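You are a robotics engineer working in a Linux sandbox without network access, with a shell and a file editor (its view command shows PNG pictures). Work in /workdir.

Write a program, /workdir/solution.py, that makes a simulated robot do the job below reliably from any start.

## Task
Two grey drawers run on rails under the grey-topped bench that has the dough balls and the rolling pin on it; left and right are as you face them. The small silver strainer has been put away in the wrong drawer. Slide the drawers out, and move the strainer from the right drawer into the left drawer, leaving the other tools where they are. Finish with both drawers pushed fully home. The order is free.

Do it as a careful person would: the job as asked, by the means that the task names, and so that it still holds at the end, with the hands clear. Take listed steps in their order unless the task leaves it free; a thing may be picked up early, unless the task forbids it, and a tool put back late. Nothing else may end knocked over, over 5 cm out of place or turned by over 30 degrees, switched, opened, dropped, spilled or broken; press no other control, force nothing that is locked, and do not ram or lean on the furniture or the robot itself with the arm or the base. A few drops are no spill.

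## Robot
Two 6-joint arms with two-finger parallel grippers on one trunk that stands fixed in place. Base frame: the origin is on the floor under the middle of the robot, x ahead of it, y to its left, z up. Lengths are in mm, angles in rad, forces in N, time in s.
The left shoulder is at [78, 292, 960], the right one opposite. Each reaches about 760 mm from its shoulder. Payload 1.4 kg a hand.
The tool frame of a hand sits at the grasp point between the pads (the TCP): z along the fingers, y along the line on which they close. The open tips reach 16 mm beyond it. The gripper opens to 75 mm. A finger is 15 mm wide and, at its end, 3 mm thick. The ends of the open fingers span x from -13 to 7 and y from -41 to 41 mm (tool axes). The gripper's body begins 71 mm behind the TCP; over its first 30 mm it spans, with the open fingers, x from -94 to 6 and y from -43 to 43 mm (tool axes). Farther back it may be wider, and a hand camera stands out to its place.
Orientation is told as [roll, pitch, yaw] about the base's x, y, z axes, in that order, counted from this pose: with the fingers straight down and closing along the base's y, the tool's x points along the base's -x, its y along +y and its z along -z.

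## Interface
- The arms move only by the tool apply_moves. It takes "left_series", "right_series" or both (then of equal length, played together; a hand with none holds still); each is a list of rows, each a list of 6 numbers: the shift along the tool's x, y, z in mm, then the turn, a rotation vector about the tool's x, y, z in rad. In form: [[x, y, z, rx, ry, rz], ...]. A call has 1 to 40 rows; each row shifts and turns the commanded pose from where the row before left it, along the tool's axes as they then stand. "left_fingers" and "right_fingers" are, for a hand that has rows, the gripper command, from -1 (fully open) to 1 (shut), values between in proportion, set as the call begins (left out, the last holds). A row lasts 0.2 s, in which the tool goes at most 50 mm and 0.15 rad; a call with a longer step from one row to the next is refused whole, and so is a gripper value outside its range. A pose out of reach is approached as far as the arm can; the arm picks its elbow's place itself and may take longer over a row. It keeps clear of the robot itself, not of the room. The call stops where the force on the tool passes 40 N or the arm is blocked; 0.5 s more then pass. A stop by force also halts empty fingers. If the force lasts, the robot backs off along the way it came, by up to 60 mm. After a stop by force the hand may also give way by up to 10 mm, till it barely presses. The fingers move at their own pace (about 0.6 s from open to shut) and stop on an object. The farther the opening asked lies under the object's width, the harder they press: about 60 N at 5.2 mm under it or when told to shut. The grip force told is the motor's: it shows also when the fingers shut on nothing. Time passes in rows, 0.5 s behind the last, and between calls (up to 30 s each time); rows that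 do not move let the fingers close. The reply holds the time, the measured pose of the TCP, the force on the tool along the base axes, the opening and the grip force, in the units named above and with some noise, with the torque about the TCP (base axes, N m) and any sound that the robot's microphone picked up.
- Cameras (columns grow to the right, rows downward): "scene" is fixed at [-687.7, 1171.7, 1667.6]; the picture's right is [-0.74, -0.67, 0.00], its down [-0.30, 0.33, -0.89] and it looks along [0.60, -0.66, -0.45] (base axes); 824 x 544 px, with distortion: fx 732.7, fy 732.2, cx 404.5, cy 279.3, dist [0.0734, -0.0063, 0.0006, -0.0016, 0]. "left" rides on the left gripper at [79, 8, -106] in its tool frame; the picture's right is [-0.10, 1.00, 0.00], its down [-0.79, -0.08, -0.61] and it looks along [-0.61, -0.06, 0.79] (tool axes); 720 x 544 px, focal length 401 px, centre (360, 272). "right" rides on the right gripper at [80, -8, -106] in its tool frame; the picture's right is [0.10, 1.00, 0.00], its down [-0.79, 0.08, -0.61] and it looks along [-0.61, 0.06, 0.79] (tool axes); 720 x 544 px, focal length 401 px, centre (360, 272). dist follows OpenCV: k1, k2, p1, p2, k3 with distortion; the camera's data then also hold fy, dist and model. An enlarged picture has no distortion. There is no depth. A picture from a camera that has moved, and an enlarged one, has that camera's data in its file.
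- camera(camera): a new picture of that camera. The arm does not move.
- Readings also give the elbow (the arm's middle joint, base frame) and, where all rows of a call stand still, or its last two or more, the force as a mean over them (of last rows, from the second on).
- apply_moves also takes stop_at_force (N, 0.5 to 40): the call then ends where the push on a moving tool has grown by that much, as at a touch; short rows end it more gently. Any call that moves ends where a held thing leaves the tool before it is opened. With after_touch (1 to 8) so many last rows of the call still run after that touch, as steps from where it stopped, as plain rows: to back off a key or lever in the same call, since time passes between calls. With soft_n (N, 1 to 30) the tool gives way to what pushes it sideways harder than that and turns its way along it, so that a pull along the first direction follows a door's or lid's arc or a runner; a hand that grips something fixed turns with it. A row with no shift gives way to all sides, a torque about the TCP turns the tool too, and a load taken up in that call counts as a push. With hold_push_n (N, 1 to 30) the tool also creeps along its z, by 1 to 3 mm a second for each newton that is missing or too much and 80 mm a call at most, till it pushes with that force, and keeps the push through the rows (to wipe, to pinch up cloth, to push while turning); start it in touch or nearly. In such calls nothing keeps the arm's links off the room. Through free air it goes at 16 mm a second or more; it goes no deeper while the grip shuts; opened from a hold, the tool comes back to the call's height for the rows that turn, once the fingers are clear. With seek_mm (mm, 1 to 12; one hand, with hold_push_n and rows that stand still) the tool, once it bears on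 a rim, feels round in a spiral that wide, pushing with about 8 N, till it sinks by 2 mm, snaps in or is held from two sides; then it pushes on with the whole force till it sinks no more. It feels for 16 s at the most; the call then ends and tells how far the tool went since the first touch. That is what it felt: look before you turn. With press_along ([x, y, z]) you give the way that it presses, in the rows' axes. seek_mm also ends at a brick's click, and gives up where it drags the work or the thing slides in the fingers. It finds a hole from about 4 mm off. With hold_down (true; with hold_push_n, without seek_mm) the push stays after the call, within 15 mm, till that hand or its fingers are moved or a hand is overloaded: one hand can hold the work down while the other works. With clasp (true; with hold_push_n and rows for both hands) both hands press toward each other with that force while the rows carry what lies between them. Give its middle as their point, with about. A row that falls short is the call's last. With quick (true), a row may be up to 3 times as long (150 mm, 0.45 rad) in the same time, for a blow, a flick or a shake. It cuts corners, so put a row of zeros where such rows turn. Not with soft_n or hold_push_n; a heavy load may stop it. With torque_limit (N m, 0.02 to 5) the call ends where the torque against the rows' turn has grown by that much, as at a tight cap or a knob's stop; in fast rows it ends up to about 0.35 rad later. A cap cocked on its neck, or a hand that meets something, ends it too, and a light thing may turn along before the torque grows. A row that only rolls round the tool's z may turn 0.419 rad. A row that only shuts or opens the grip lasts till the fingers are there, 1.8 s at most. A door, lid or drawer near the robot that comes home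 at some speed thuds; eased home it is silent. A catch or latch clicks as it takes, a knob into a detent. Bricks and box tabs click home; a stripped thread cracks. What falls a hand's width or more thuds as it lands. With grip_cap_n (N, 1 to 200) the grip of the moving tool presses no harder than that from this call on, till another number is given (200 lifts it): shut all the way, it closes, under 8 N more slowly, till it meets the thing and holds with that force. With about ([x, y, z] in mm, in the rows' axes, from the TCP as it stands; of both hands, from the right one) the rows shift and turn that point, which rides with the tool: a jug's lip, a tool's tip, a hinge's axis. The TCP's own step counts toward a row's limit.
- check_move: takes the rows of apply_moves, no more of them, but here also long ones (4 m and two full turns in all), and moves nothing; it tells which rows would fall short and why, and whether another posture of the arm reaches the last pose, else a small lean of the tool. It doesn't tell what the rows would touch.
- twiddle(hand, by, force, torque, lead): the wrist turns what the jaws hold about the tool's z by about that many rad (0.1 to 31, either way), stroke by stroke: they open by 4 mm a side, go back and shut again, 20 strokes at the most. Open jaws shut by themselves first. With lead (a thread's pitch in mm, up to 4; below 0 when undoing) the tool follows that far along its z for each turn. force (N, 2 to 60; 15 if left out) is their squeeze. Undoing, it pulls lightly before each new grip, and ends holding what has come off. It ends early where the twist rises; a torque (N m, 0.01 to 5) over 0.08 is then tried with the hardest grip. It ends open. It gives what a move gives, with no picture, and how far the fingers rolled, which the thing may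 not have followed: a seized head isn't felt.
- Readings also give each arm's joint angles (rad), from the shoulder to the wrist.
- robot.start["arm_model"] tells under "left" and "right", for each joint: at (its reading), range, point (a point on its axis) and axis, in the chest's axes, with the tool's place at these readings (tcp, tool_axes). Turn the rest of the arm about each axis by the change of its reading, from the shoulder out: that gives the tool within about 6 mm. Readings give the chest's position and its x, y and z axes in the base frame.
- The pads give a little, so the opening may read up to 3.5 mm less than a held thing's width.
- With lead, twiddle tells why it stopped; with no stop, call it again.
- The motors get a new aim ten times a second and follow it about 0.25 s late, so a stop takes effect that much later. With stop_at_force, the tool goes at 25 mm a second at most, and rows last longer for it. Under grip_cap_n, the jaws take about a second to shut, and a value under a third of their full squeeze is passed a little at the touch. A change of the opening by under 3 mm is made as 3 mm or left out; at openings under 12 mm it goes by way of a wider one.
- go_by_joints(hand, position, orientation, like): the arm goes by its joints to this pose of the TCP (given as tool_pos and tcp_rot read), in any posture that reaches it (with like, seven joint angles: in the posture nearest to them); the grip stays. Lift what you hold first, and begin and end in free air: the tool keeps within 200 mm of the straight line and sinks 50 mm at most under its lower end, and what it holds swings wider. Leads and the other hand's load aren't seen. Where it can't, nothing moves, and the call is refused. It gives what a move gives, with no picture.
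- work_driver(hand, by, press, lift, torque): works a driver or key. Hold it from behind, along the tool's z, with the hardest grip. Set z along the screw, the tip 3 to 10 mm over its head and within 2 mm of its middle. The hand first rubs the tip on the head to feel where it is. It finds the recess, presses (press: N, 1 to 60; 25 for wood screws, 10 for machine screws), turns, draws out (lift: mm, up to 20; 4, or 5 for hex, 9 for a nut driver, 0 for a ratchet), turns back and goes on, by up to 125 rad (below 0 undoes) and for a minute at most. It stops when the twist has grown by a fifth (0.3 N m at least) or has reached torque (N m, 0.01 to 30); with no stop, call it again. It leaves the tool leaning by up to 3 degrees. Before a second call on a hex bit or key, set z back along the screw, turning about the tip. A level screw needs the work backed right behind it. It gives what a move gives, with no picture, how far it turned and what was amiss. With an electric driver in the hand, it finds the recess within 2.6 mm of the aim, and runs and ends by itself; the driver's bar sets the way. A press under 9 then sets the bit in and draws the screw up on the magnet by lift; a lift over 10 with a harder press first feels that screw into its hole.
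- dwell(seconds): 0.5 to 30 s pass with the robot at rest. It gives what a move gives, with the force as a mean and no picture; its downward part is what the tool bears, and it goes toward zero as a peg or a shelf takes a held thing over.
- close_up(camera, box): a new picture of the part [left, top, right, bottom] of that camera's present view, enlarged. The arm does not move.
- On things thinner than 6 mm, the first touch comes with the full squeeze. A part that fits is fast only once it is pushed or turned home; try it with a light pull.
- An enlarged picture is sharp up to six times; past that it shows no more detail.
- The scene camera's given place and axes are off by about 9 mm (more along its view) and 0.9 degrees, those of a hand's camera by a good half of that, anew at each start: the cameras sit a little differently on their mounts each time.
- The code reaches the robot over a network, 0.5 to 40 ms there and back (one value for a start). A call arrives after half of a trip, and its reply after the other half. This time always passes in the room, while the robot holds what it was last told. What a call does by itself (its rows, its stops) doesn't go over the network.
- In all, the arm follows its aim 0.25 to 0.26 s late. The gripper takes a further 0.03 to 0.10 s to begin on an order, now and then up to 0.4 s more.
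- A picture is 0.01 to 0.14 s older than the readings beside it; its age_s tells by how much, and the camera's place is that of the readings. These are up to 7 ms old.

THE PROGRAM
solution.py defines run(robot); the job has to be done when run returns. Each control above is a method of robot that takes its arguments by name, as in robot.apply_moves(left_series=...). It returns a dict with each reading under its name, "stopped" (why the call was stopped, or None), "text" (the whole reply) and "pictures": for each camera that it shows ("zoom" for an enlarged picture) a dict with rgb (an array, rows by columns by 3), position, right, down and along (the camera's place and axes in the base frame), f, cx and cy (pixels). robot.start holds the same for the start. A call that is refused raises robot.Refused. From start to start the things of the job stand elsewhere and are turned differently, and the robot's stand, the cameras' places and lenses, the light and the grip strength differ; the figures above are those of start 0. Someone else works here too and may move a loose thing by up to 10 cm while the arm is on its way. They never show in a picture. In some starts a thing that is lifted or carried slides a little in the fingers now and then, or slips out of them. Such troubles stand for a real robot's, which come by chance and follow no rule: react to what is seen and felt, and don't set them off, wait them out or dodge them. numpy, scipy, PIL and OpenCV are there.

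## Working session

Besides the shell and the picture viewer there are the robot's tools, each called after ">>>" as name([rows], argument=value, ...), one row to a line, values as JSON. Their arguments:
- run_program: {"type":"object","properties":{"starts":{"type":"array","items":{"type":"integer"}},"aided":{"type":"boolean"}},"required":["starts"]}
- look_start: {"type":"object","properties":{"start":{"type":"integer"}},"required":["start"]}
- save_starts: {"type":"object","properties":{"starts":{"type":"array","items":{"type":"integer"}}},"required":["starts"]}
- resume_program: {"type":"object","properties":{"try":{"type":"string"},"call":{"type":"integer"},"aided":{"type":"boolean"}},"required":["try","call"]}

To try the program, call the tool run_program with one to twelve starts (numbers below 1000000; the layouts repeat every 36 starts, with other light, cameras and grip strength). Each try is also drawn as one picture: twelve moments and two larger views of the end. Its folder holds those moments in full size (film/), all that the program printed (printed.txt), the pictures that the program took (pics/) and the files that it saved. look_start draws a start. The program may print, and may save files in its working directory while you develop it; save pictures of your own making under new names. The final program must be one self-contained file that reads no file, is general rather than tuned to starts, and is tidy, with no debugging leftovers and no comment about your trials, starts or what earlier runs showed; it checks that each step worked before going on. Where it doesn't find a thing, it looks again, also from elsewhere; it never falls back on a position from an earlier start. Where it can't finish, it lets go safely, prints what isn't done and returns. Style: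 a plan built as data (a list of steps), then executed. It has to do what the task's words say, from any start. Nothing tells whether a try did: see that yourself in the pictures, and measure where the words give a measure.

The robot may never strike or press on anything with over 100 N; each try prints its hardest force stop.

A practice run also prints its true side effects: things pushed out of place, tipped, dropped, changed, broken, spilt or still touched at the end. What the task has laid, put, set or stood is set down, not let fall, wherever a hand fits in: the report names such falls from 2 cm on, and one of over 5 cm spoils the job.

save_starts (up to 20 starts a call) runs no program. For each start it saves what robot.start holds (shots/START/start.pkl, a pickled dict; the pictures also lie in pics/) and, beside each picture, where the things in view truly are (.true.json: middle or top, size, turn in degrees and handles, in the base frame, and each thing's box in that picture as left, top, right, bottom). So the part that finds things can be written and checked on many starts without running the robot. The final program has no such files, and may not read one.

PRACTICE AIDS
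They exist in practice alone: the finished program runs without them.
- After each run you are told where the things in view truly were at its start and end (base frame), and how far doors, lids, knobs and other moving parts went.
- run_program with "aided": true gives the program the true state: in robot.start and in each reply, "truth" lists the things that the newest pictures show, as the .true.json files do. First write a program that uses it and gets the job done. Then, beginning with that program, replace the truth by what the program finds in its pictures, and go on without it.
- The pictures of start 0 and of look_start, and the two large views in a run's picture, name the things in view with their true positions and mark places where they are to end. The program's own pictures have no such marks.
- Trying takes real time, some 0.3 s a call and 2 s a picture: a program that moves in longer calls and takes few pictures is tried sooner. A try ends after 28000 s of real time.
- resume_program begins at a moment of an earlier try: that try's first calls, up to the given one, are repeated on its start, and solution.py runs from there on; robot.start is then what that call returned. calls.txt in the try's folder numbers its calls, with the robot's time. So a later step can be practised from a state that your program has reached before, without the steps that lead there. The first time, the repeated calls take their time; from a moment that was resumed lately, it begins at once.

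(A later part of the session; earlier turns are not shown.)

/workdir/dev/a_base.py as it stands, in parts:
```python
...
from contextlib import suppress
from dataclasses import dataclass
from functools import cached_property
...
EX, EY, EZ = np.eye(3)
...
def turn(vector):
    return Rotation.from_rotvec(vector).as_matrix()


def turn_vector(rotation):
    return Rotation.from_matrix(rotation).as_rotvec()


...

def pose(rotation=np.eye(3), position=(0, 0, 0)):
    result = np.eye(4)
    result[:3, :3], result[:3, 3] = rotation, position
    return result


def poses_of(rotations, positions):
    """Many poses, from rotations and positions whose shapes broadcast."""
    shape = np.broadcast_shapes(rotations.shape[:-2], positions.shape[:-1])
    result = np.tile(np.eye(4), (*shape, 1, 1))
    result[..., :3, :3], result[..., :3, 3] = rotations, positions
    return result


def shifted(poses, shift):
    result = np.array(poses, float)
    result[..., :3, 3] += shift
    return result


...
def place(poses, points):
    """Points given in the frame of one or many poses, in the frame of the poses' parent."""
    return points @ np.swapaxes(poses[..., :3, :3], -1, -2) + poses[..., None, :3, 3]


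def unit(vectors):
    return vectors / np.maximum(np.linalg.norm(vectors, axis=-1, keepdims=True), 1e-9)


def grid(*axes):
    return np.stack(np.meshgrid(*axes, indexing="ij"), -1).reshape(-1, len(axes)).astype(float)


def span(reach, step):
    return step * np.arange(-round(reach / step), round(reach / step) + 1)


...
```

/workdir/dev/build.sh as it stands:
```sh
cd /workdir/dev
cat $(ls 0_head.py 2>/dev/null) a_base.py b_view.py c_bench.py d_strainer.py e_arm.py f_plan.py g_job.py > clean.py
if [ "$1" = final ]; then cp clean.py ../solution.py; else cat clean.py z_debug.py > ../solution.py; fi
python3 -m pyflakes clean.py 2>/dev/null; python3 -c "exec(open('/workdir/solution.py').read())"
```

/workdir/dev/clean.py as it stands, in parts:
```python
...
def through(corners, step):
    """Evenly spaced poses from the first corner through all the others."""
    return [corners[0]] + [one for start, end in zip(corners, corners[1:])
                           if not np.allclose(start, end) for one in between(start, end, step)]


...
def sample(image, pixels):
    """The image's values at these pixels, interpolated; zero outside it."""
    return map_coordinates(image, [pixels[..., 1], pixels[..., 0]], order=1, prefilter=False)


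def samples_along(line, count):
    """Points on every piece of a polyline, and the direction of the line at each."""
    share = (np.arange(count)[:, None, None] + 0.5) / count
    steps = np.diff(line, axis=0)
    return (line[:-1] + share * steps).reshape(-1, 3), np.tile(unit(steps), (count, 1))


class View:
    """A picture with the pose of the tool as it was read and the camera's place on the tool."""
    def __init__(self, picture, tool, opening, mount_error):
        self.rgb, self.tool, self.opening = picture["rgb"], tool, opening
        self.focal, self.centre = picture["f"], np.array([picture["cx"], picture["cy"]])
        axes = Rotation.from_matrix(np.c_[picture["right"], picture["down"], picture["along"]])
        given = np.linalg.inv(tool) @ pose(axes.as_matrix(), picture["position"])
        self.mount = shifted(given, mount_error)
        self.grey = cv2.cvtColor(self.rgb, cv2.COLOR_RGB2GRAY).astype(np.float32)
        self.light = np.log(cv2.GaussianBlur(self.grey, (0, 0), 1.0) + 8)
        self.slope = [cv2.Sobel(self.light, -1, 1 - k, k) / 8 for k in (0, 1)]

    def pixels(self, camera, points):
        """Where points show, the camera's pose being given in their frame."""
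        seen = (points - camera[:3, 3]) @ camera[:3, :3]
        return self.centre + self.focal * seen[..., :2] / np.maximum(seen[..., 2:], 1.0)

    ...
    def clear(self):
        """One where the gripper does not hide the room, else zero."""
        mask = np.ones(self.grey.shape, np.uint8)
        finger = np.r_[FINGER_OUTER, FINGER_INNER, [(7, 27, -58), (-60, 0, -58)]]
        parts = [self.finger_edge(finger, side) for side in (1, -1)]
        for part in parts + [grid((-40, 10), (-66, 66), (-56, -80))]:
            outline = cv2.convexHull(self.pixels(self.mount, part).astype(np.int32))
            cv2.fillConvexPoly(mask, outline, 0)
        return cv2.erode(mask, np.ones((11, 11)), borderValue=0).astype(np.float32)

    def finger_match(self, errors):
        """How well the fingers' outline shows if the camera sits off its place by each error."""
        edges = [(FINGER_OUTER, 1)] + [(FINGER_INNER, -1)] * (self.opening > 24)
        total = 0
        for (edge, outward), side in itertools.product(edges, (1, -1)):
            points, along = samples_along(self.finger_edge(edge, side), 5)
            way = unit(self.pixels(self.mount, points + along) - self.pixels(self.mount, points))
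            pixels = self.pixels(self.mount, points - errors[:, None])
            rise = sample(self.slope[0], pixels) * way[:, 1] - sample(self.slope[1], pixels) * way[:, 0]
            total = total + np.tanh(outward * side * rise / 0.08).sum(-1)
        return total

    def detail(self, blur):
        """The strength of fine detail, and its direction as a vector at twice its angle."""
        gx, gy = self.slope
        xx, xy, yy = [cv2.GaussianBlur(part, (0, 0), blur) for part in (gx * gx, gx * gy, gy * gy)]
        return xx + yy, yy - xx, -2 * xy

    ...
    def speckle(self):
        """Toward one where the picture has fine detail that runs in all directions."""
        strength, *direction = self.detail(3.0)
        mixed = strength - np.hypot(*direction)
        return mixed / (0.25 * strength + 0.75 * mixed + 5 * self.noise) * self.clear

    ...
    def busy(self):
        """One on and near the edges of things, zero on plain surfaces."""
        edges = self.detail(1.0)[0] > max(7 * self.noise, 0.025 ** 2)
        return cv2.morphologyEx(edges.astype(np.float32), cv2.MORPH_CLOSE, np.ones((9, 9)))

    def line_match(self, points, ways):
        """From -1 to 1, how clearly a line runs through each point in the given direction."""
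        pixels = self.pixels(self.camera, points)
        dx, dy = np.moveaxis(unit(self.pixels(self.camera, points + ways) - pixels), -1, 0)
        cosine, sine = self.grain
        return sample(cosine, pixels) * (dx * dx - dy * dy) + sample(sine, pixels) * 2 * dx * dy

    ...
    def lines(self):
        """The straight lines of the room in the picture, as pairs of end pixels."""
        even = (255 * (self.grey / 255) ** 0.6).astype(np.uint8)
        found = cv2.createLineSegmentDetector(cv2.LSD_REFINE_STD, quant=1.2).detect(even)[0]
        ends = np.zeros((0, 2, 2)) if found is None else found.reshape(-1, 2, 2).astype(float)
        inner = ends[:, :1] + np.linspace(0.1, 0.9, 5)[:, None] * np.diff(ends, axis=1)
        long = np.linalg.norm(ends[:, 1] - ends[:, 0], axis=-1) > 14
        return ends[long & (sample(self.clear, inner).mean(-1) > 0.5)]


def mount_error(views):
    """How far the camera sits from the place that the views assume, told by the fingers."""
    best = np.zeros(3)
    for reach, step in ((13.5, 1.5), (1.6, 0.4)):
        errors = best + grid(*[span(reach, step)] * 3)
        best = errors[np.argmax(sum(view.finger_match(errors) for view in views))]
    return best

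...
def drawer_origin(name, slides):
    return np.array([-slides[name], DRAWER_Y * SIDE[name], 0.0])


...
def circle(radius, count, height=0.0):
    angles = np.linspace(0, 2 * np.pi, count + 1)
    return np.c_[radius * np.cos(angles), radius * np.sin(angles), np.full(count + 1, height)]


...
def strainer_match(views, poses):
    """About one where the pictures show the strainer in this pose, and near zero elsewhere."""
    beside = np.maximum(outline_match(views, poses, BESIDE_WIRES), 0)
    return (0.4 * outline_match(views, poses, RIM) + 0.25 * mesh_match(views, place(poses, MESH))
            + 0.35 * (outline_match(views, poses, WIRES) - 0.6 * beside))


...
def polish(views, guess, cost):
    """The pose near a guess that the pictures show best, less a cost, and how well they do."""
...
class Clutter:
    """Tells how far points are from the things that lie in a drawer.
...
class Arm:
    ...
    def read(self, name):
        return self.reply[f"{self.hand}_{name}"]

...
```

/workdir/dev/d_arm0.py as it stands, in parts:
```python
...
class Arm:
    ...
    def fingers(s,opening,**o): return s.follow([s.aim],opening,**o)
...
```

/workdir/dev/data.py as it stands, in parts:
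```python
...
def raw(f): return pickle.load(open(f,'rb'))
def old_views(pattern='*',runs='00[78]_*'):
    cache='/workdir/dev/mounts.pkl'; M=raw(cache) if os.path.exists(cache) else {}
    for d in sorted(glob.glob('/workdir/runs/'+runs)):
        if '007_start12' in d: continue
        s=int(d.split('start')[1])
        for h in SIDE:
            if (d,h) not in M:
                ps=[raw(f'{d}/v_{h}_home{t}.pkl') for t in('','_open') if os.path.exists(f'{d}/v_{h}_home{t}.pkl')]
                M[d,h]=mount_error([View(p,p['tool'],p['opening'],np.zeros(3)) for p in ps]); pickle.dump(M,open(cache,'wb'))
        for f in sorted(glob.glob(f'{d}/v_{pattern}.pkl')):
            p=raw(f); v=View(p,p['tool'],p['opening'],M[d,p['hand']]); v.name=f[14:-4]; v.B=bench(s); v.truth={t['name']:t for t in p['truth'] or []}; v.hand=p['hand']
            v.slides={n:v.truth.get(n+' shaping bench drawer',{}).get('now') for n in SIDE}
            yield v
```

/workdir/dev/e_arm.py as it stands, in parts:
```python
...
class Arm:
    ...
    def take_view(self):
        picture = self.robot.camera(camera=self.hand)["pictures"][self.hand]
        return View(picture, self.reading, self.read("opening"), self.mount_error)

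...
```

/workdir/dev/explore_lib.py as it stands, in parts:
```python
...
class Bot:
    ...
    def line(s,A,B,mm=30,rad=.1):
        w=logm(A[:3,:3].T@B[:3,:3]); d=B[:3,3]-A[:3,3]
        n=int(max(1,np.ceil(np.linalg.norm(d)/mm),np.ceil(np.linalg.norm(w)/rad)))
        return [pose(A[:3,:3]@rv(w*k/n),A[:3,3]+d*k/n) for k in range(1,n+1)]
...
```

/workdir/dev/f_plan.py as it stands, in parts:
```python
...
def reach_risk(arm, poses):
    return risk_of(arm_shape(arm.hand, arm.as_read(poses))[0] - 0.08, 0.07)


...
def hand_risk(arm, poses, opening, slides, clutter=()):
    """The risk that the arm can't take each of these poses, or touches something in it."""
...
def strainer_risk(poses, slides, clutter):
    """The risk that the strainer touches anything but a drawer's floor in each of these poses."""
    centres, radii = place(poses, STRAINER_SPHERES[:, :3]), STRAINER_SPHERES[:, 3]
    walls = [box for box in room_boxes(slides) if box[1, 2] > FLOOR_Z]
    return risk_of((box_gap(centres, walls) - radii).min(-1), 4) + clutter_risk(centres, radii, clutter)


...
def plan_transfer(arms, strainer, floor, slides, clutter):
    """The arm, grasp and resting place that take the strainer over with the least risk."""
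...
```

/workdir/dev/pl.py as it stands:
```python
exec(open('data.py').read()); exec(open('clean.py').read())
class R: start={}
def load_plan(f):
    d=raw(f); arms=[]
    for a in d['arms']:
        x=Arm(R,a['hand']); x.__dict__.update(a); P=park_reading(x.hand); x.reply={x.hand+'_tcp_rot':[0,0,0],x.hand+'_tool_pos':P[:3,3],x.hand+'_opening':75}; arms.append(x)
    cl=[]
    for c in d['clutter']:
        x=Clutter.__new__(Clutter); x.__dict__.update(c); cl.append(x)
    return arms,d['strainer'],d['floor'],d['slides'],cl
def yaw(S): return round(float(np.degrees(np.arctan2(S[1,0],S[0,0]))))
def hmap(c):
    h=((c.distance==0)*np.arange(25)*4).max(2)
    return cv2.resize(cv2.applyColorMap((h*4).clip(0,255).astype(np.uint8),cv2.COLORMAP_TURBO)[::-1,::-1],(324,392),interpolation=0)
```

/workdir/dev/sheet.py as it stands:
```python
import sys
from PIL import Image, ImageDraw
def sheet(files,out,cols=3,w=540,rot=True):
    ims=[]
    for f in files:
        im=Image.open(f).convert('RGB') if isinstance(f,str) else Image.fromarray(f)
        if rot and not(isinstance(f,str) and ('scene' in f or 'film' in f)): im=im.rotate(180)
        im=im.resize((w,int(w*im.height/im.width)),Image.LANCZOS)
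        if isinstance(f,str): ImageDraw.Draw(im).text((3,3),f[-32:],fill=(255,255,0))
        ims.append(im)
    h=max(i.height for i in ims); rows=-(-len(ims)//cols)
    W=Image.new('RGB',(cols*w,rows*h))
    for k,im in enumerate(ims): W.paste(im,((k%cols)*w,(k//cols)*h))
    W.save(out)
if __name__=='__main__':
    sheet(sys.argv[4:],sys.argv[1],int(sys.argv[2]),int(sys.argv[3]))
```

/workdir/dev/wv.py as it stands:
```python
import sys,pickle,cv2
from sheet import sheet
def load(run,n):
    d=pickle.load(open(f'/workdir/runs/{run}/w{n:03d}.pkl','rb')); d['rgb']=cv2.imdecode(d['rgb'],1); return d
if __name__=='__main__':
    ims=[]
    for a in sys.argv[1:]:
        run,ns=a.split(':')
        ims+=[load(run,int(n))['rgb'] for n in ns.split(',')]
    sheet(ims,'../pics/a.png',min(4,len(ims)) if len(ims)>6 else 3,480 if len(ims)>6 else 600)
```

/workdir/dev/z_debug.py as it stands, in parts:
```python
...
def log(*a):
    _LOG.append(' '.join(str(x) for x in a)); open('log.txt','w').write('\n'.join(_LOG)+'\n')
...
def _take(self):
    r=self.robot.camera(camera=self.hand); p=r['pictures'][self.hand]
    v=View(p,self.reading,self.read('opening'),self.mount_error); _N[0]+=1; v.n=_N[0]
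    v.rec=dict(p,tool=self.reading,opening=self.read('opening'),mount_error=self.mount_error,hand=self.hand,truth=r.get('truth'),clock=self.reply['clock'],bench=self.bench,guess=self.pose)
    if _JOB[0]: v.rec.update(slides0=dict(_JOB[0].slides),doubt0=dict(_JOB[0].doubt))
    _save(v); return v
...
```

View /workdir/pics/a.png

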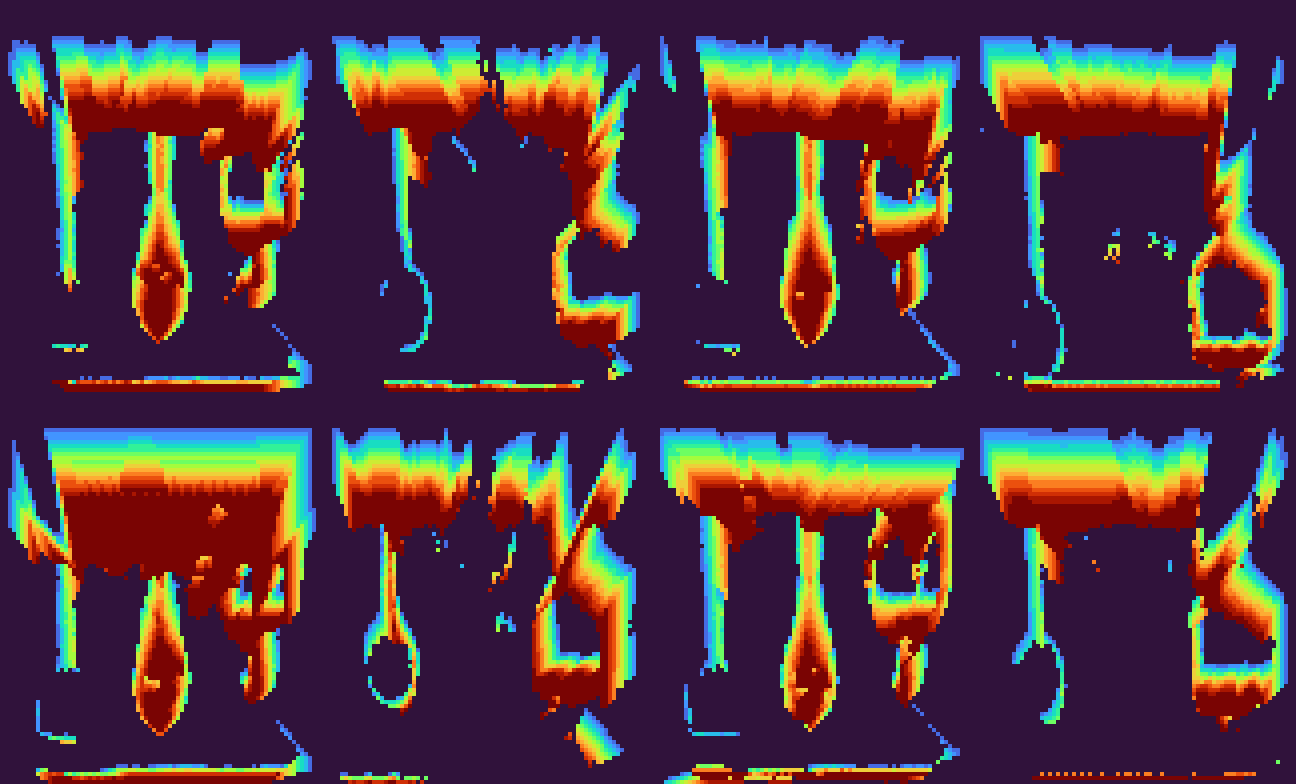

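```bash
cd /workdir/dev && cat > t20.py <<'EOF'
exec(open('pl.py').read())
allg=list(strainer_grasps())
for f in sorted(glob.glob('../runs/009*/plan*.pkl')):
    arms,S,floor,slides,cl=load_plan(f); print(f)
    for w in (14,3):
      for a in arms:
        strainer_grasps=lambda:[g for g in allg if g.width==w]
        t=plan_transfer([a],S,floor,slides,cl); g=t.grasp; P=t.way_in[0]@np.linalg.inv(g.tool)
        if t.cost>20: continue
        parts=[]
        for way,op in((t.way_out,g.opening),(t.way_in,g.opening),([t.way_out[-1],*t.carry],g.width)):
            p=np.array(through(way,14)); s=p[1:]@np.linalg.inv(g.tool)
            parts.append('reach %.2f room %.2f all %.2f | S room %.2f all %.2f'%(reach_risk(a,p).max(),hand_risk(a,p,op,slides).max(),hand_risk(a,p,op,slides,cl).max(),strainer_risk(s,slides,()).max(),strainer_risk(s,slides,cl).max()))
        print(' ',w,a.hand,'%.2f'%t.cost,g.tool[:3,3],g.tool[:3,2]*10,P[:3,3]-drawer_origin('left',slides),yaw(P)); print('      '+'\n      '.join(parts))
EOF
OMP_NUM_THREADS=1 python3 t20.py; python3 wv.py 009_start36:15,16,17,18,19,20,21,22
```

```text
../runs/009_start36/plan022.pkl
  14 left 2.77 [-58.4   1.4   6.4] [ 3.4 -2.  -9.2] [289.   48.  730.2] 0
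      reach 0.07 room 0.60 all 0.60 | S room 0.06 all 0.88
      reach 0.00 room 0.24 all 0.43 | S room 0.00 all 1.07
      reach 0.01 room 0.01 all 0.01 | S room 0.05 all 0.05
  14 right 6.15 [-59.5   0.    6.1] [ 5.   0.  -8.7] [137.   72.  730.2] 80
      reach 0.00 room 0.65 all 0.65 | S room 0.06 all 1.38
      reach 0.10 room 0.29 all 2.56 | S room 0.00 all 0.65
      reach 0.10 room 0.10 all 0.10 | S room 0.02 all 0.02
  3 left 2.74 [-25.  -21.6   3.2] [ 4.3 -4.3 -8. ] [273.   48.  730.2] 0
      reach 0.08 room 0.29 all 0.40 | S room 0.06 all 0.88
      reach 0.00 room 0.09 all 0.78 | S room 0.03 all 0.47
      reach 0.00 room 0.00 all 0.00 | S room 0.06 all 0.06
  3 right 5.32 [-18.9  28.    3.1] [ 6.   1.6 -7.8] [193.   56.  730.2] 50
      reach 0.00 room 0.05 all 0.68 | S room 0.06 all 0.88
      reach 0.68 room 0.68 all 1.30 | S room 0.00 all 0.65
      reach 0.68 room 0.68 all 0.68 | S room 0.03 all 0.03
../runs/009_start37/plan018.pkl
  14 right 3.42 [-52.   -0.    5.7] [-5.7  0.  -8.2] [105.  -96.  730.2] -100
      reach 0.00 room 0.12 all 0.21 | S room 0.00 all 0.64
      reach 0.78 room 0.78 all 0.83 | S room 0.02 all 0.67
      reach 0.78 room 0.78 all 0.78 | S room 0.00 all 0.00
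  3 left 2.85 [32.7  5.6  2.6] [-2.   7.4 -6.4] [137.   64.  730.2] 170
      reach 0.05 room 0.76 all 0.78 | S room 0.00 all 0.64
      reach 0.00 room 0.15 all 0.20 | S room 0.00 all 0.32
      reach 0.05 room 0.05 all 0.05 | S room 0.00 all 0.00
  3 right 1.88 [33.   7.2  3.6] [-2.9  3.4 -8.9] [105.  -72.  730.2] -80
      reach 0.01 room 0.02 all 0.03 | S room 0.00 all 0.64
      reach 0.01 room 0.04 all 0.26 | S room 0.02 all 0.30
      reach 0.01 room 0.01 all 0.01 | S room 0.00 all 0.00
../runs/009_start38/plan025.pkl
  14 left 4.00 [-57.8   1.4   6.6] [ 2.6 -2.  -9.4] [105.  -96.  730.2] -100
      reach 0.36 room 0.56 all 0.91 | S room 0.02 all 0.76
      reach 0.00 room 0.29 all 0.85 | S room 0.02 all 0.67
      reach 0.11 room 0.11 all 0.11 | S room 0.01 all 0.01
  3 left 3.20 [-11.   31.9   3.1] [ 6.2 -0.  -7.8] [249.   48.  730.2] 40
      reach 0.01 room 0.12 all 0.32 | S room 0.02 all 0.76
      reach 0.00 room 0.48 all 0.62 | S room 0.00 all 1.38
      reach 0.01 room 0.01 all 0.01 | S room 0.02 all 0.02
../runs/009_start54/plan018.pkl
  14 right 3.53 [-56.6   1.4   6.8] [ 0.9 -2.1 -9.7] [113.  -56.  730.2] 140
      reach 0.00 room 0.29 all 0.29 | S room 0.00 all 0.46
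      reach 0.39 room 0.39 all 0.78 | S room 0.01 all 0.66
      reach 0.39 room 0.39 all 0.39 | S room 0.00 all 0.00
  3 right 2.38 [ -2.4 -33.    3.2] [ 6.  0. -8.] [129.   80.  730.2] 70
      reach 0.00 room 0.01 all 0.21 | S room 0.00 all 0.46
      reach 0.32 room 0.32 all 0.53 | S room 0.00 all 0.30
      reach 0.32 room 0.32 all 0.32 | S room 0.00 all 0.00
```

View /workdir/pics/a.png

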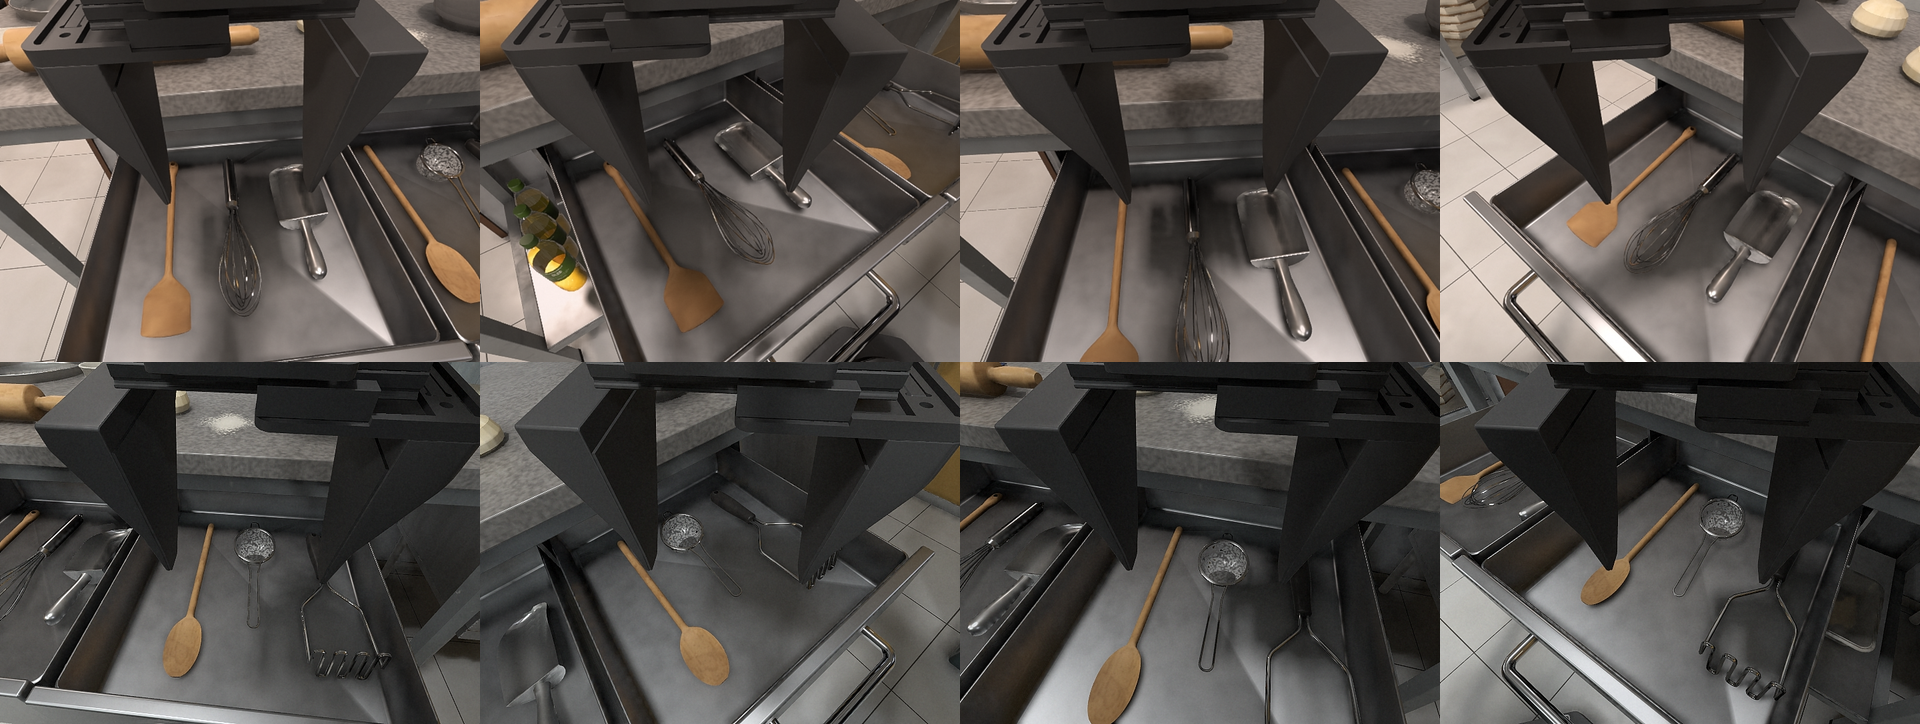

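```bash
cd /workdir/dev && cat >> pl.py <<'EOF'
def load_view(run,n):
    d=raw(f'/workdir/runs/{run}/w{n:03d}.pkl'); d['rgb']=cv2.imdecode(d['rgb'],1)
    v=View(d,d['tool'],d['opening'],d['mount_error']); v.rec=d; v.camera=d.get('camera'); v.slides=d.get('slides'); v.truth={t['name']:t for t in d['truth'] or []}; return v
def draw(im,v,pts,col=(255,255,0),cam=None):
    cv2.polylines(im,[v.pixels(v.camera if cam is None else cam,np.array(pts,float)).round().astype(np.int32)],False,col,1)
from sheet import sheet
EOF
cat > t21.py <<'EOF'
exec(open('pl.py').read())
ims=[]
for run,n,name in [('009_start36',15,'left'),('009_start36',17,'left'),('009_start36',21,'right'),('009_start54',17,'right')]:
    v=load_view(run,n); o=drawer_origin(name,v.slides); im=(255*(v.rgb/255)**.6).astype(np.uint8)
    for u in (300,350,400,450):
        for a,b in((-170,-120),(120,170),(45,65)): draw(im,v,o+[(u,a,696),(u,b,696)])
    draw(im,v,o+[(450,-170,776),(450,-100,776)],(0,255,255))
    ims.append(im[120:480,60:660].copy())
sheet(ims,'../pics/a.png',2,950)
EOF
python3 t21.py
```

```text
(no output)
```

View /workdir/pics/a.png

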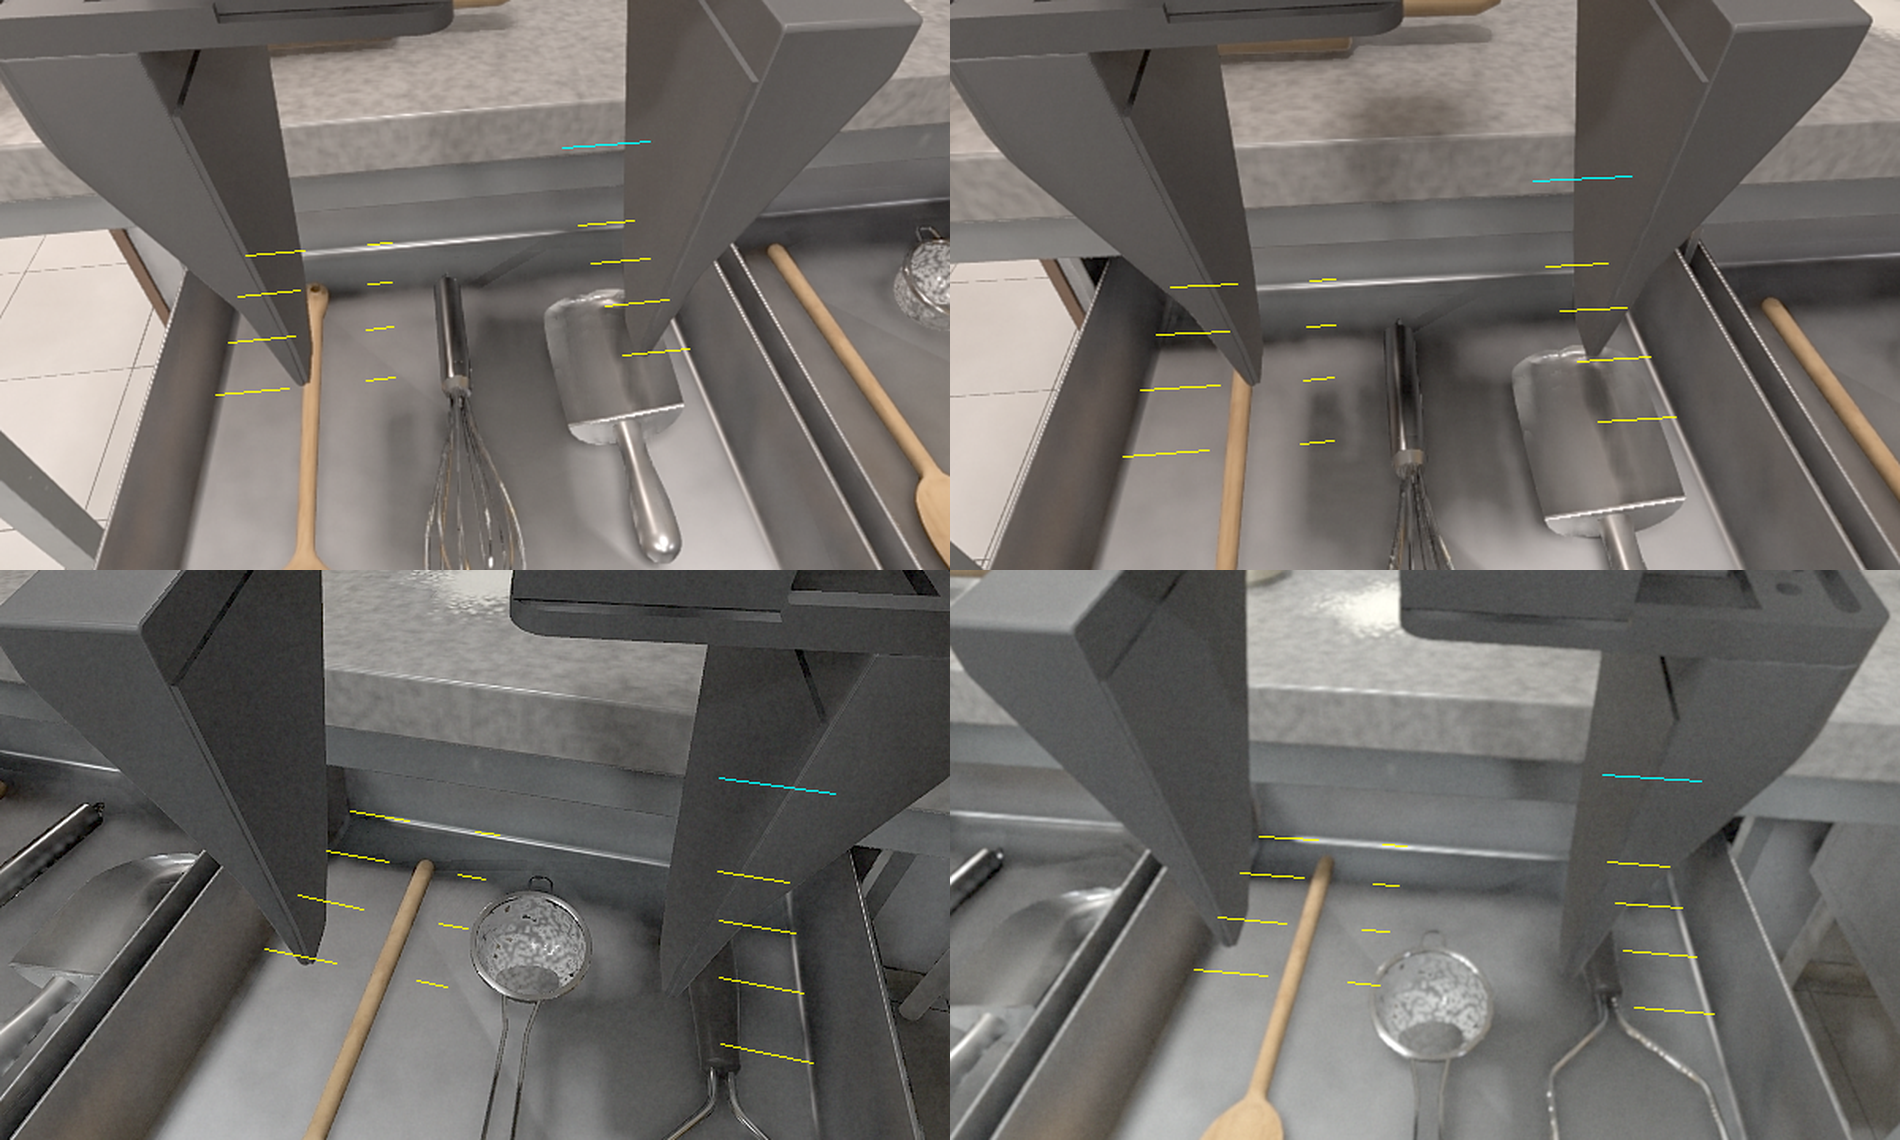

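```bash
cd /workdir/dev && cat > t22.py <<'EOF'
exec(open('pl.py').read())
def busy2(self,k=6,t=0.012,s=2.0):
    fine=[g-cv2.GaussianBlur(g,(0,0),s) for g in self.slope]
    e=cv2.GaussianBlur(fine[0]**2+fine[1]**2,(0,0),1.0)
    noise=np.quantile(e[self.clear>0],0.3)
    edges=e>max(k*noise,t**2)
    return cv2.morphologyEx(edges.astype(np.float32),cv2.MORPH_CLOSE,np.ones((9,9)))
ims=[]
for run,ns in [('009_start36',15),('009_start37',11),('009_start38',18),('009_start54',11)]:
    arms,S,floor,slides,cl=load_plan(glob.glob(f'../runs/{run}/plan*')[0])
    V=[load_view(run,n) for n in range(ns,ns+8)]
    for v in V: v.busy=busy2(v)
    c=[Clutter(V[:4],'left',slides),Clutter(V[4:],'right',slides,S)]
    ims.append(np.vstack([np.hstack([hmap(x) for x in c]),np.hstack([cv2.resize((v.rgb*(1-.6*v.busy[...,None]*[1,1,0])).astype(np.uint8)[::-1,::-1,::-1],(324,245)) for v in (V[0],V[4])])]))
cv2.imwrite('../pics/a.png',np.vstack([np.hstack(ims[:2]),np.hstack(ims[2:4])]))
EOF
OMP_NUM_THREADS=1 python3 t22.py
```

```text
(no output)
```

View /workdir/pics/a.png

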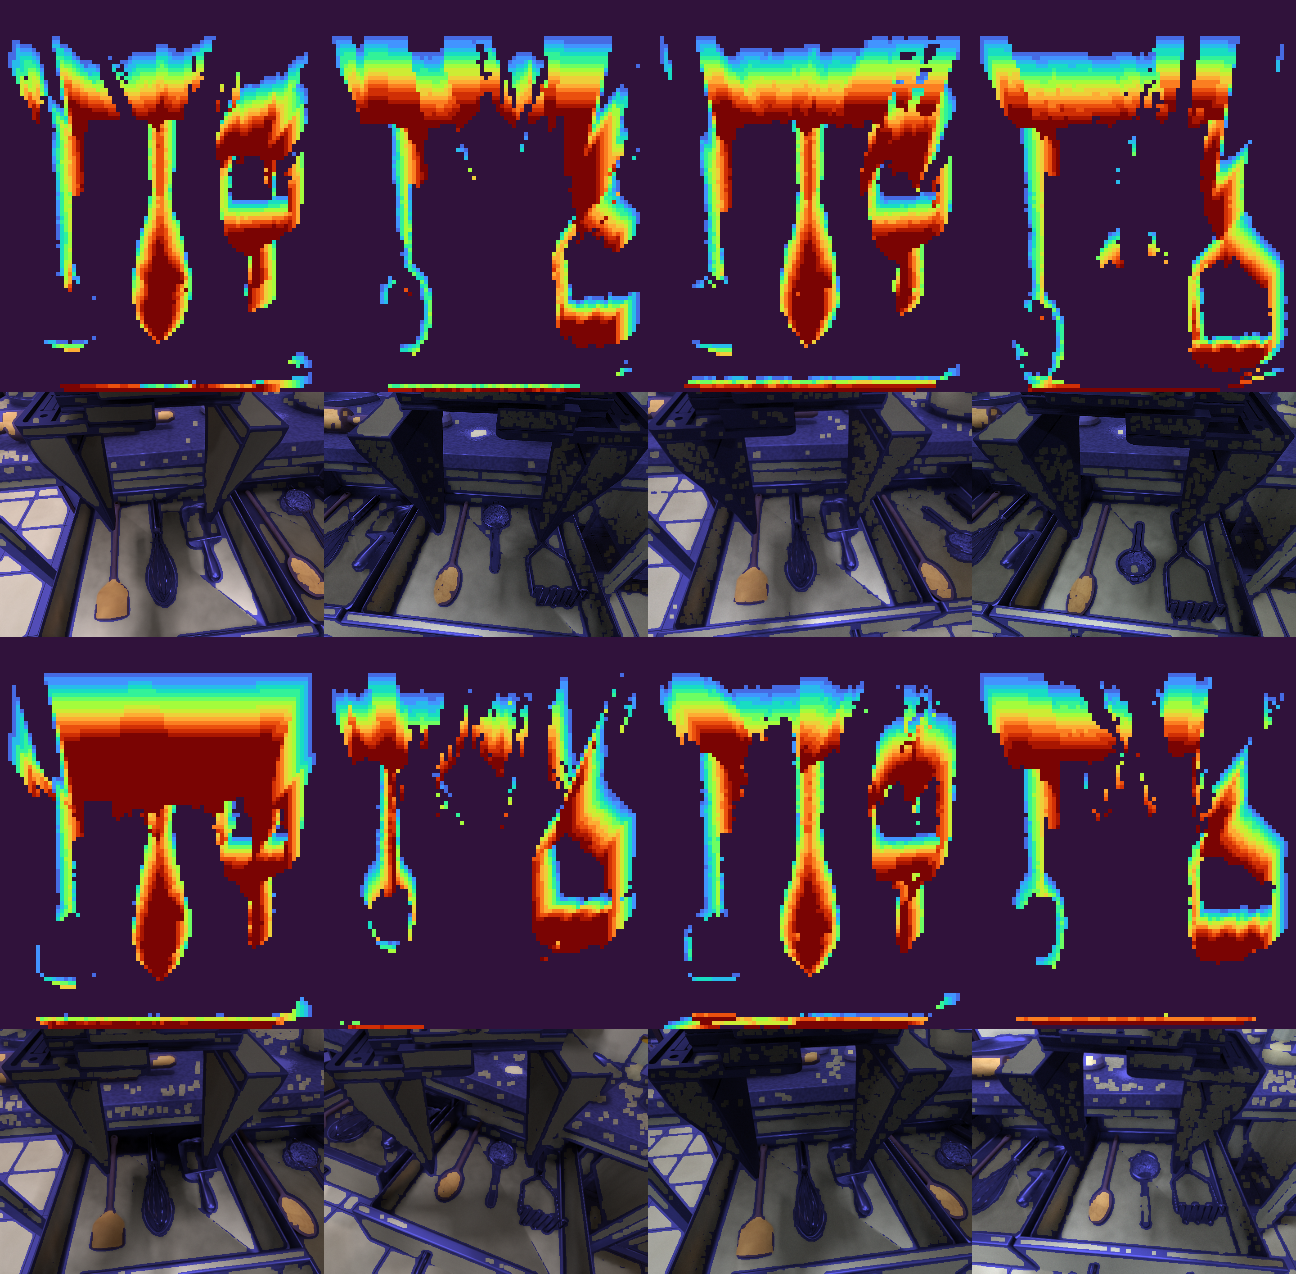

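```bash
cd /workdir/dev && python3 - <<'EOF'
import re
s=open('b_view.py').read()
s=s.replace('''        edges = self.detail(1.0)[0] > max(7 * self.noise, 0.025 ** 2)
''','''        sharp = sum((slope - cv2.GaussianBlur(slope, (0, 0), 2.0)) ** 2 for slope in self.slope)
        sharp = cv2.GaussianBlur(sharp, (0, 0), 1.0)
        edges = sharp > max(6 * np.quantile(sharp[self.clear > 0], 0.3), 0.012 ** 2)
''').replace('One on and near the edges of things, zero on plain surfaces.','One on and near the sharp edges of things, zero on plain surfaces.')
s=s.replace('''        self.grey = cv2.cvtColor(self.rgb, cv2.COLOR_RGB2GRAY).astype(np.float32)
        self.light = np.log(cv2.GaussianBlur(self.grey, (0, 0), 1.0) + 8)
        self.slope = [cv2.Sobel(self.light, -1, 1 - k, k) / 8 for k in (0, 1)]
''','''        self.grey = cv2.cvtColor(self.rgb, cv2.COLOR_RGB2GRAY).astype(np.float32)
''')
open('b_view.py','w').write(s)
EOF
cat > b_view.py <<'EOF'

# ---------------------------------------------------------------------------------------------
# Pictures of the hand cameras
# ---------------------------------------------------------------------------------------------

# The two edges of a finger that stand out in its camera's picture, in the tool frame, with y
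# counted from the finger's pad.
FINGER_OUTER = np.array([(7, 1.5, 15), (7, 3.8, 4), (7, 5.5, -8), (7, 9.8, -20), (7, 15, -32),
                         (7, 20, -44)])
FINGER_INNER = np.array([(-4, 0, 15), (-13, 0, 6), (-20, 0, -3), (-24.5, 0, -12), (-30, 0, -21),
                         (-36, 0, -30)])


def sample(image, pixels):
    """The image's values at these pixels, interpolated; zero outside it."""
    return map_coordinates(image, [pixels[..., 1], pixels[..., 0]], order=1, prefilter=False)


def blurred(image, width):
    return cv2.GaussianBlur(image, (0, 0), width)


def samples_along(line, count):
    """Points on every piece of a polyline, and the direction of the line at each."""
    share = (np.arange(count)[:, None, None] + 0.5) / count
    steps = np.diff(line, axis=0)
    return (line[:-1] + share * steps).reshape(-1, 3), np.tile(unit(steps), (count, 1))


@dataclass(eq=False)
class View:
    """A picture, with the tool's pose and opening as read, the camera's pose on the tool, and
    the camera's pose in the frame in which things are sought."""
    grey: np.ndarray
    focal: float
    centre: np.ndarray
    tool: np.ndarray
    opening: float
    mount: np.ndarray
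    camera: np.ndarray

    def shrunk(self, factor):
        grey = cv2.resize(self.grey, None, fx=1 / factor, fy=1 / factor, interpolation=cv2.INTER_AREA)
        return replace(self, grey=grey, focal=self.focal / factor,
                       centre=(self.centre + 0.5) / factor - 0.5)

    def pixels(self, camera, points):
        """Where points show, the camera's pose being given in their frame."""
        seen = (points - camera[:3, 3]) @ camera[:3, :3]
        return self.centre + self.focal * seen[..., :2] / np.maximum(seen[..., 2:], 1.0)

    def rays(self, pixels):
        flat = (pixels - self.centre) / self.focal
        return unit(np.concatenate([flat, np.ones_like(flat[..., :1])], -1))

    @cached_property
    def slope(self):
        light = np.log(blurred(self.grey, 1.0) + 8)
        return [cv2.Sobel(light, -1, 1 - k, k) / 8 for k in (0, 1)]

    def finger_edge(self, edge, side):
        return (edge + self.opening / 2 * EY) * (1, side, 1)

    @cached_property
    def clear(self):
        """One where the gripper does not hide the room, else zero."""
        mask = np.ones(self.grey.shape, np.uint8)
        finger = np.r_[FINGER_OUTER, FINGER_INNER, [(7, 27, -58), (-60, 0, -58)]]
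        parts = [self.finger_edge(finger, side) for side in (1, -1)]
        for part in parts + [grid((-40, 10), (-66, 66), (-56, -80))]:
            outline = cv2.convexHull(self.pixels(self.mount, part).astype(np.int32))
            cv2.fillConvexPoly(mask, outline, 0)
        margin = np.ones([2 * round(self.focal / 80) + 1] * 2)
        return cv2.erode(mask, margin, borderValue=0).astype(np.float32)

    def finger_match(self, errors):
        """How well the fingers' outline shows if the camera sits off its place by each error."""
        edges = [(FINGER_OUTER, 1)] + [(FINGER_INNER, -1)] * (self.opening > 24)
        total = 0
        for (edge, outward), side in itertools.product(edges, (1, -1)):
            points, along = samples_along(self.finger_edge(edge, side), 5)
            way = unit(self.pixels(self.mount, points + along) - self.pixels(self.mount, points))
            pixels = self.pixels(self.mount, points - errors[:, None])
            gx, gy = [sample(slope, pixels) for slope in self.slope]
            total = total + np.tanh(outward * side * (gx * way[:, 1] - gy * way[:, 0]) / 0.08).sum(-1)
        return total

    def detail(self, blur):
        """The strength of fine detail, and its direction as a vector at twice its angle."""
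        gx, gy = self.slope
        xx, xy, yy = [blurred(part, blur) for part in (gx * gx, gx * gy, gy * gy)]
        return xx + yy, yy - xx, -2 * xy

    @cached_property
    def noise(self):
        return max(np.quantile(self.detail(1.0)[0][self.clear > 0], 0.3), 2e-5)

    @cached_property
    def grain(self):
        strength, *direction = self.detail(1.0)
        return [part / (strength + 5 * self.noise) * self.clear for part in direction]

    @cached_property
    def speckle(self):
        """Toward one where the picture has fine detail that runs in all directions."""
        strength, *direction = self.detail(3.0)
        mixed = strength - np.hypot(*direction)
        return mixed / (0.25 * strength + 0.75 * mixed + 5 * self.noise) * self.clear

    @cached_property
    def busy(self):
        """One on and near the sharp edges of things, zero on plain surfaces."""
        sharp = blurred(sum((slope - blurred(slope, 2.0)) ** 2 for slope in self.slope), 1.0)
        edges = sharp > max(6 * np.quantile(sharp[self.clear > 0], 0.3), 0.012 ** 2)
        return cv2.morphologyEx(edges.astype(np.float32), cv2.MORPH_CLOSE, np.ones((9, 9)))

    def line_match(self, points, ways):
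        """From -1 to 1, how clearly a line runs through each point in the given direction."""
        pixels = self.pixels(self.camera, points)
        dx, dy = np.moveaxis(unit(self.pixels(self.camera, points + ways) - pixels), -1, 0)
        cosine, sine = self.grain
        return sample(cosine, pixels) * (dx * dx - dy * dy) + sample(sine, pixels) * 2 * dx * dy

    @cached_property
    def lines(self):
        """The straight lines of the room in the picture, as pairs of end pixels."""
        even = (255 * (self.grey / 255) ** 0.6).astype(np.uint8)
        found = cv2.createLineSegmentDetector(cv2.LSD_REFINE_STD, quant=1.2).detect(even)[0]
        ends = np.zeros((0, 2, 2)) if found is None else found.reshape(-1, 2, 2).astype(float)
        inner = ends[:, :1] + np.linspace(0.1, 0.9, 5)[:, None] * np.diff(ends, axis=1)
        long = np.linalg.norm(ends[:, 1] - ends[:, 0], axis=-1) > 14
        return ends[long & (sample(self.clear, inner).mean(-1) > 0.5)]


def view_of(picture, tool, opening, mount_error):
    """The view of a picture, in which things are sought in the tool frame."""
    axes = Rotation.from_matrix(np.c_[picture["right"], picture["down"], picture["along"]])
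    mount = shifted(np.linalg.inv(tool) @ pose(axes.as_matrix(), picture["position"]), mount_error)
    grey = cv2.cvtColor(picture["rgb"], cv2.COLOR_RGB2GRAY).astype(np.float32)
    return View(grey, picture["f"], np.array([picture["cx"], picture["cy"]]), tool, opening, mount, mount)


def mount_error(views):
    """How far the camera sits from the place that the views assume, told by the fingers."""
    best = np.zeros(3)
    for reach, step in ((13.5, 1.5), (1.6, 0.4)):
        errors = best + grid(*[span(reach, step)] * 3)
        best = errors[np.argmax(sum(view.finger_match(errors) for view in views))]
    return best
EOF
sed -i 's/from dataclasses import dataclass/from dataclasses import dataclass, replace/' a_base.py
sed -i 's/return View(picture, self.reading/return view_of(picture, self.reading/' e_arm.py
sed -i "s/v=View(p,self.reading/v=view_of(p,self.reading/" z_debug.py
sed -i "s/v=View(d,d\['tool'\],d\['opening'\],d\['mount_error'\]); /v=view_of(d,d['tool'],d['opening'],d['mount_error']); v.rgb=d['rgb']; /" pl.py
sed -i "s/View(p,p\['tool'\]/view_of(p,p['tool']/g; s/v.name=f/v.rgb=p['rgb']; v.name=f/" data.py
sh build.sh
cat >> pl.py <<'EOF'
def draw_strainer(im,v,S,col):
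    draw(im,v,place(S,circle(34,30)),col); draw(im,v,place(S,np.array([(-38,9,0),(-55,6,0),(-135,7.3,0),(-140,0,0),(-135,-7.3,0),(-55,-6,0),(-38,-9,0)])),col)
    draw(im,v,place(S,np.array([(37, 7, 0), (44, 6, 0), (46.5, 0, 0), (44, -6, 0), (37, -7, 0)])),col)
EOF
cat > t23.py <<'EOF'
exec(open('pl.py').read())
G=list(strainer_grasps())
ims=[]
for run,ns,gp,gz in [('009_start36',(26,27,28),[-25,-21.6,3.2],[4.3,-4.3,-8]),('009_start37',(22,23,24),[33,7.2,3.6],[-2.9,3.4,-8.9]),('009_start54',(22,23,24),[-2.4,-33,3.2],[6,0,-8]),('009_start38',(29,30,31),[-11,31.9,3.1],[6.2,0,-7.8])]:
    arms,S,floor,slides,cl=load_plan(glob.glob(f'../runs/{run}/plan*')[0])
    c=[g for g in G if np.abs(g.tool[:3,3]-gp).max()<.15 and np.abs(g.tool[:3,2]*10-gz).max()<.15]
    for n in ns:
        v=load_view(run,n); v.camera=v.mount; im=(255*(v.rgb/255)**.7).astype(np.uint8)
        T=v.rec['guess'] if n==ns[0] else T
        g=min(c,key=lambda g:np.linalg.norm(turn_vector((np.linalg.inv(S@g.tool)@T)[:3,:3])))
        H=np.linalg.inv(g.tool); w=v.shrunk(2.5); t=time.time()
        rnd=np.random.default_rng(0)
        m=rnd.normal(size=(6000,6))*[5,2,4,.15,.15,.25]
        tries=poses_of(turn(m[:,3:]@H[:3,:3].T),m[:,:3])@H
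        sc=strainer_match([w],tries); res=[]
        for k in np.argsort(-sc)[:3]: res.append(polish([w],tries[k],lambda p:0*p[...,0,0]))
        P,match=max(res,key=lambda r:r[1])
        print(run,n,'%.2f'%match,[round(r[1],2) for r in res],(np.linalg.inv(P)@np.eye(4))[:3,3],g.tool[:3,3],np.degrees(turn_vector(H[:3,:3].T@P[:3,:3])),'%.1fs'%(time.time()-t))
        draw_strainer(im,v,H,(255,0,0)); draw_strainer(im,v,P,(0,255,0)); ims.append(im)
sheet(ims,'../pics/a.png',3,560)
EOF
OMP_NUM_THREADS=1 python3 t23.py
```

```text
009_start36 26 0.44 [0.42, 0.41, 0.44] [-21.6 -19.5  21.3] [-25.  -21.6   3.2] [ 0.7 -4.8 -3.5] 0.2s
009_start36 27 0.41 [0.41, 0.39, 0.39] [-16.3 -34.4   8.6] [-25.  -21.6   3.2] [-7.   2.6 15.8] 0.2s
009_start36 28 0.37 [0.37, 0.36, 0.34] [-26.2 -13.5  15.5] [-25.  -21.6   3.2] [-13.8 -15.2  25.1] 0.2s
009_start37 22 0.48 [0.43, 0.43, 0.48] [39.2  8.2 17.6] [33.   7.2  3.6] [ -7.7   9.8 -19.7] 0.2s
009_start37 23 0.49 [0.49, 0.49, 0.37] [39.8 11.3 14.7] [33.   7.2  3.6] [ -2.8   6.5 -26.8] 0.2s
009_start37 24 0.42 [0.42, 0.39, 0.4] [ 41.2 -11.8  15.7] [33.   7.2  3.6] [-8.6  3.9 13. ] 0.2s
009_start54 22 0.41 [0.41, 0.39, 0.35] [-15.7 -37.2  17.9] [ -2.4 -33.    3.2] [10.9 -4.5 -0.4] 0.2s
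009_start54 23 0.46 [0.46, 0.45, 0.43] [-14.1 -38.   18.1] [ -2.4 -33.    3.2] [ 1.7 -5.1 -2.6] 0.2s
009_start54 24 0.43 [0.43, 0.43, 0.43] [ -8.5 -36.1  13.8] [ -2.4 -33.    3.2] [-0.3 -5.8 -0.4] 0.2s
009_start38 29 0.37 [0.37, 0.37, 0.36] [-6.7 38.3 15.7] [-11.   31.9   3.1] [  0.8  -1.1 -20.2] 0.2s
009_start38 30 0.34 [0.3, 0.34, 0.33] [-12.1  33.1   3.8] [-11.   31.9   3.1] [  6.2 -15.7 -34. ] 0.2s
009_start38 31 0.43 [0.43, 0.35, 0.34] [-9.8 39.5 16.4] [-11.   31.9   3.1] [-12.2  -5.7  28.9] 0.2s
```

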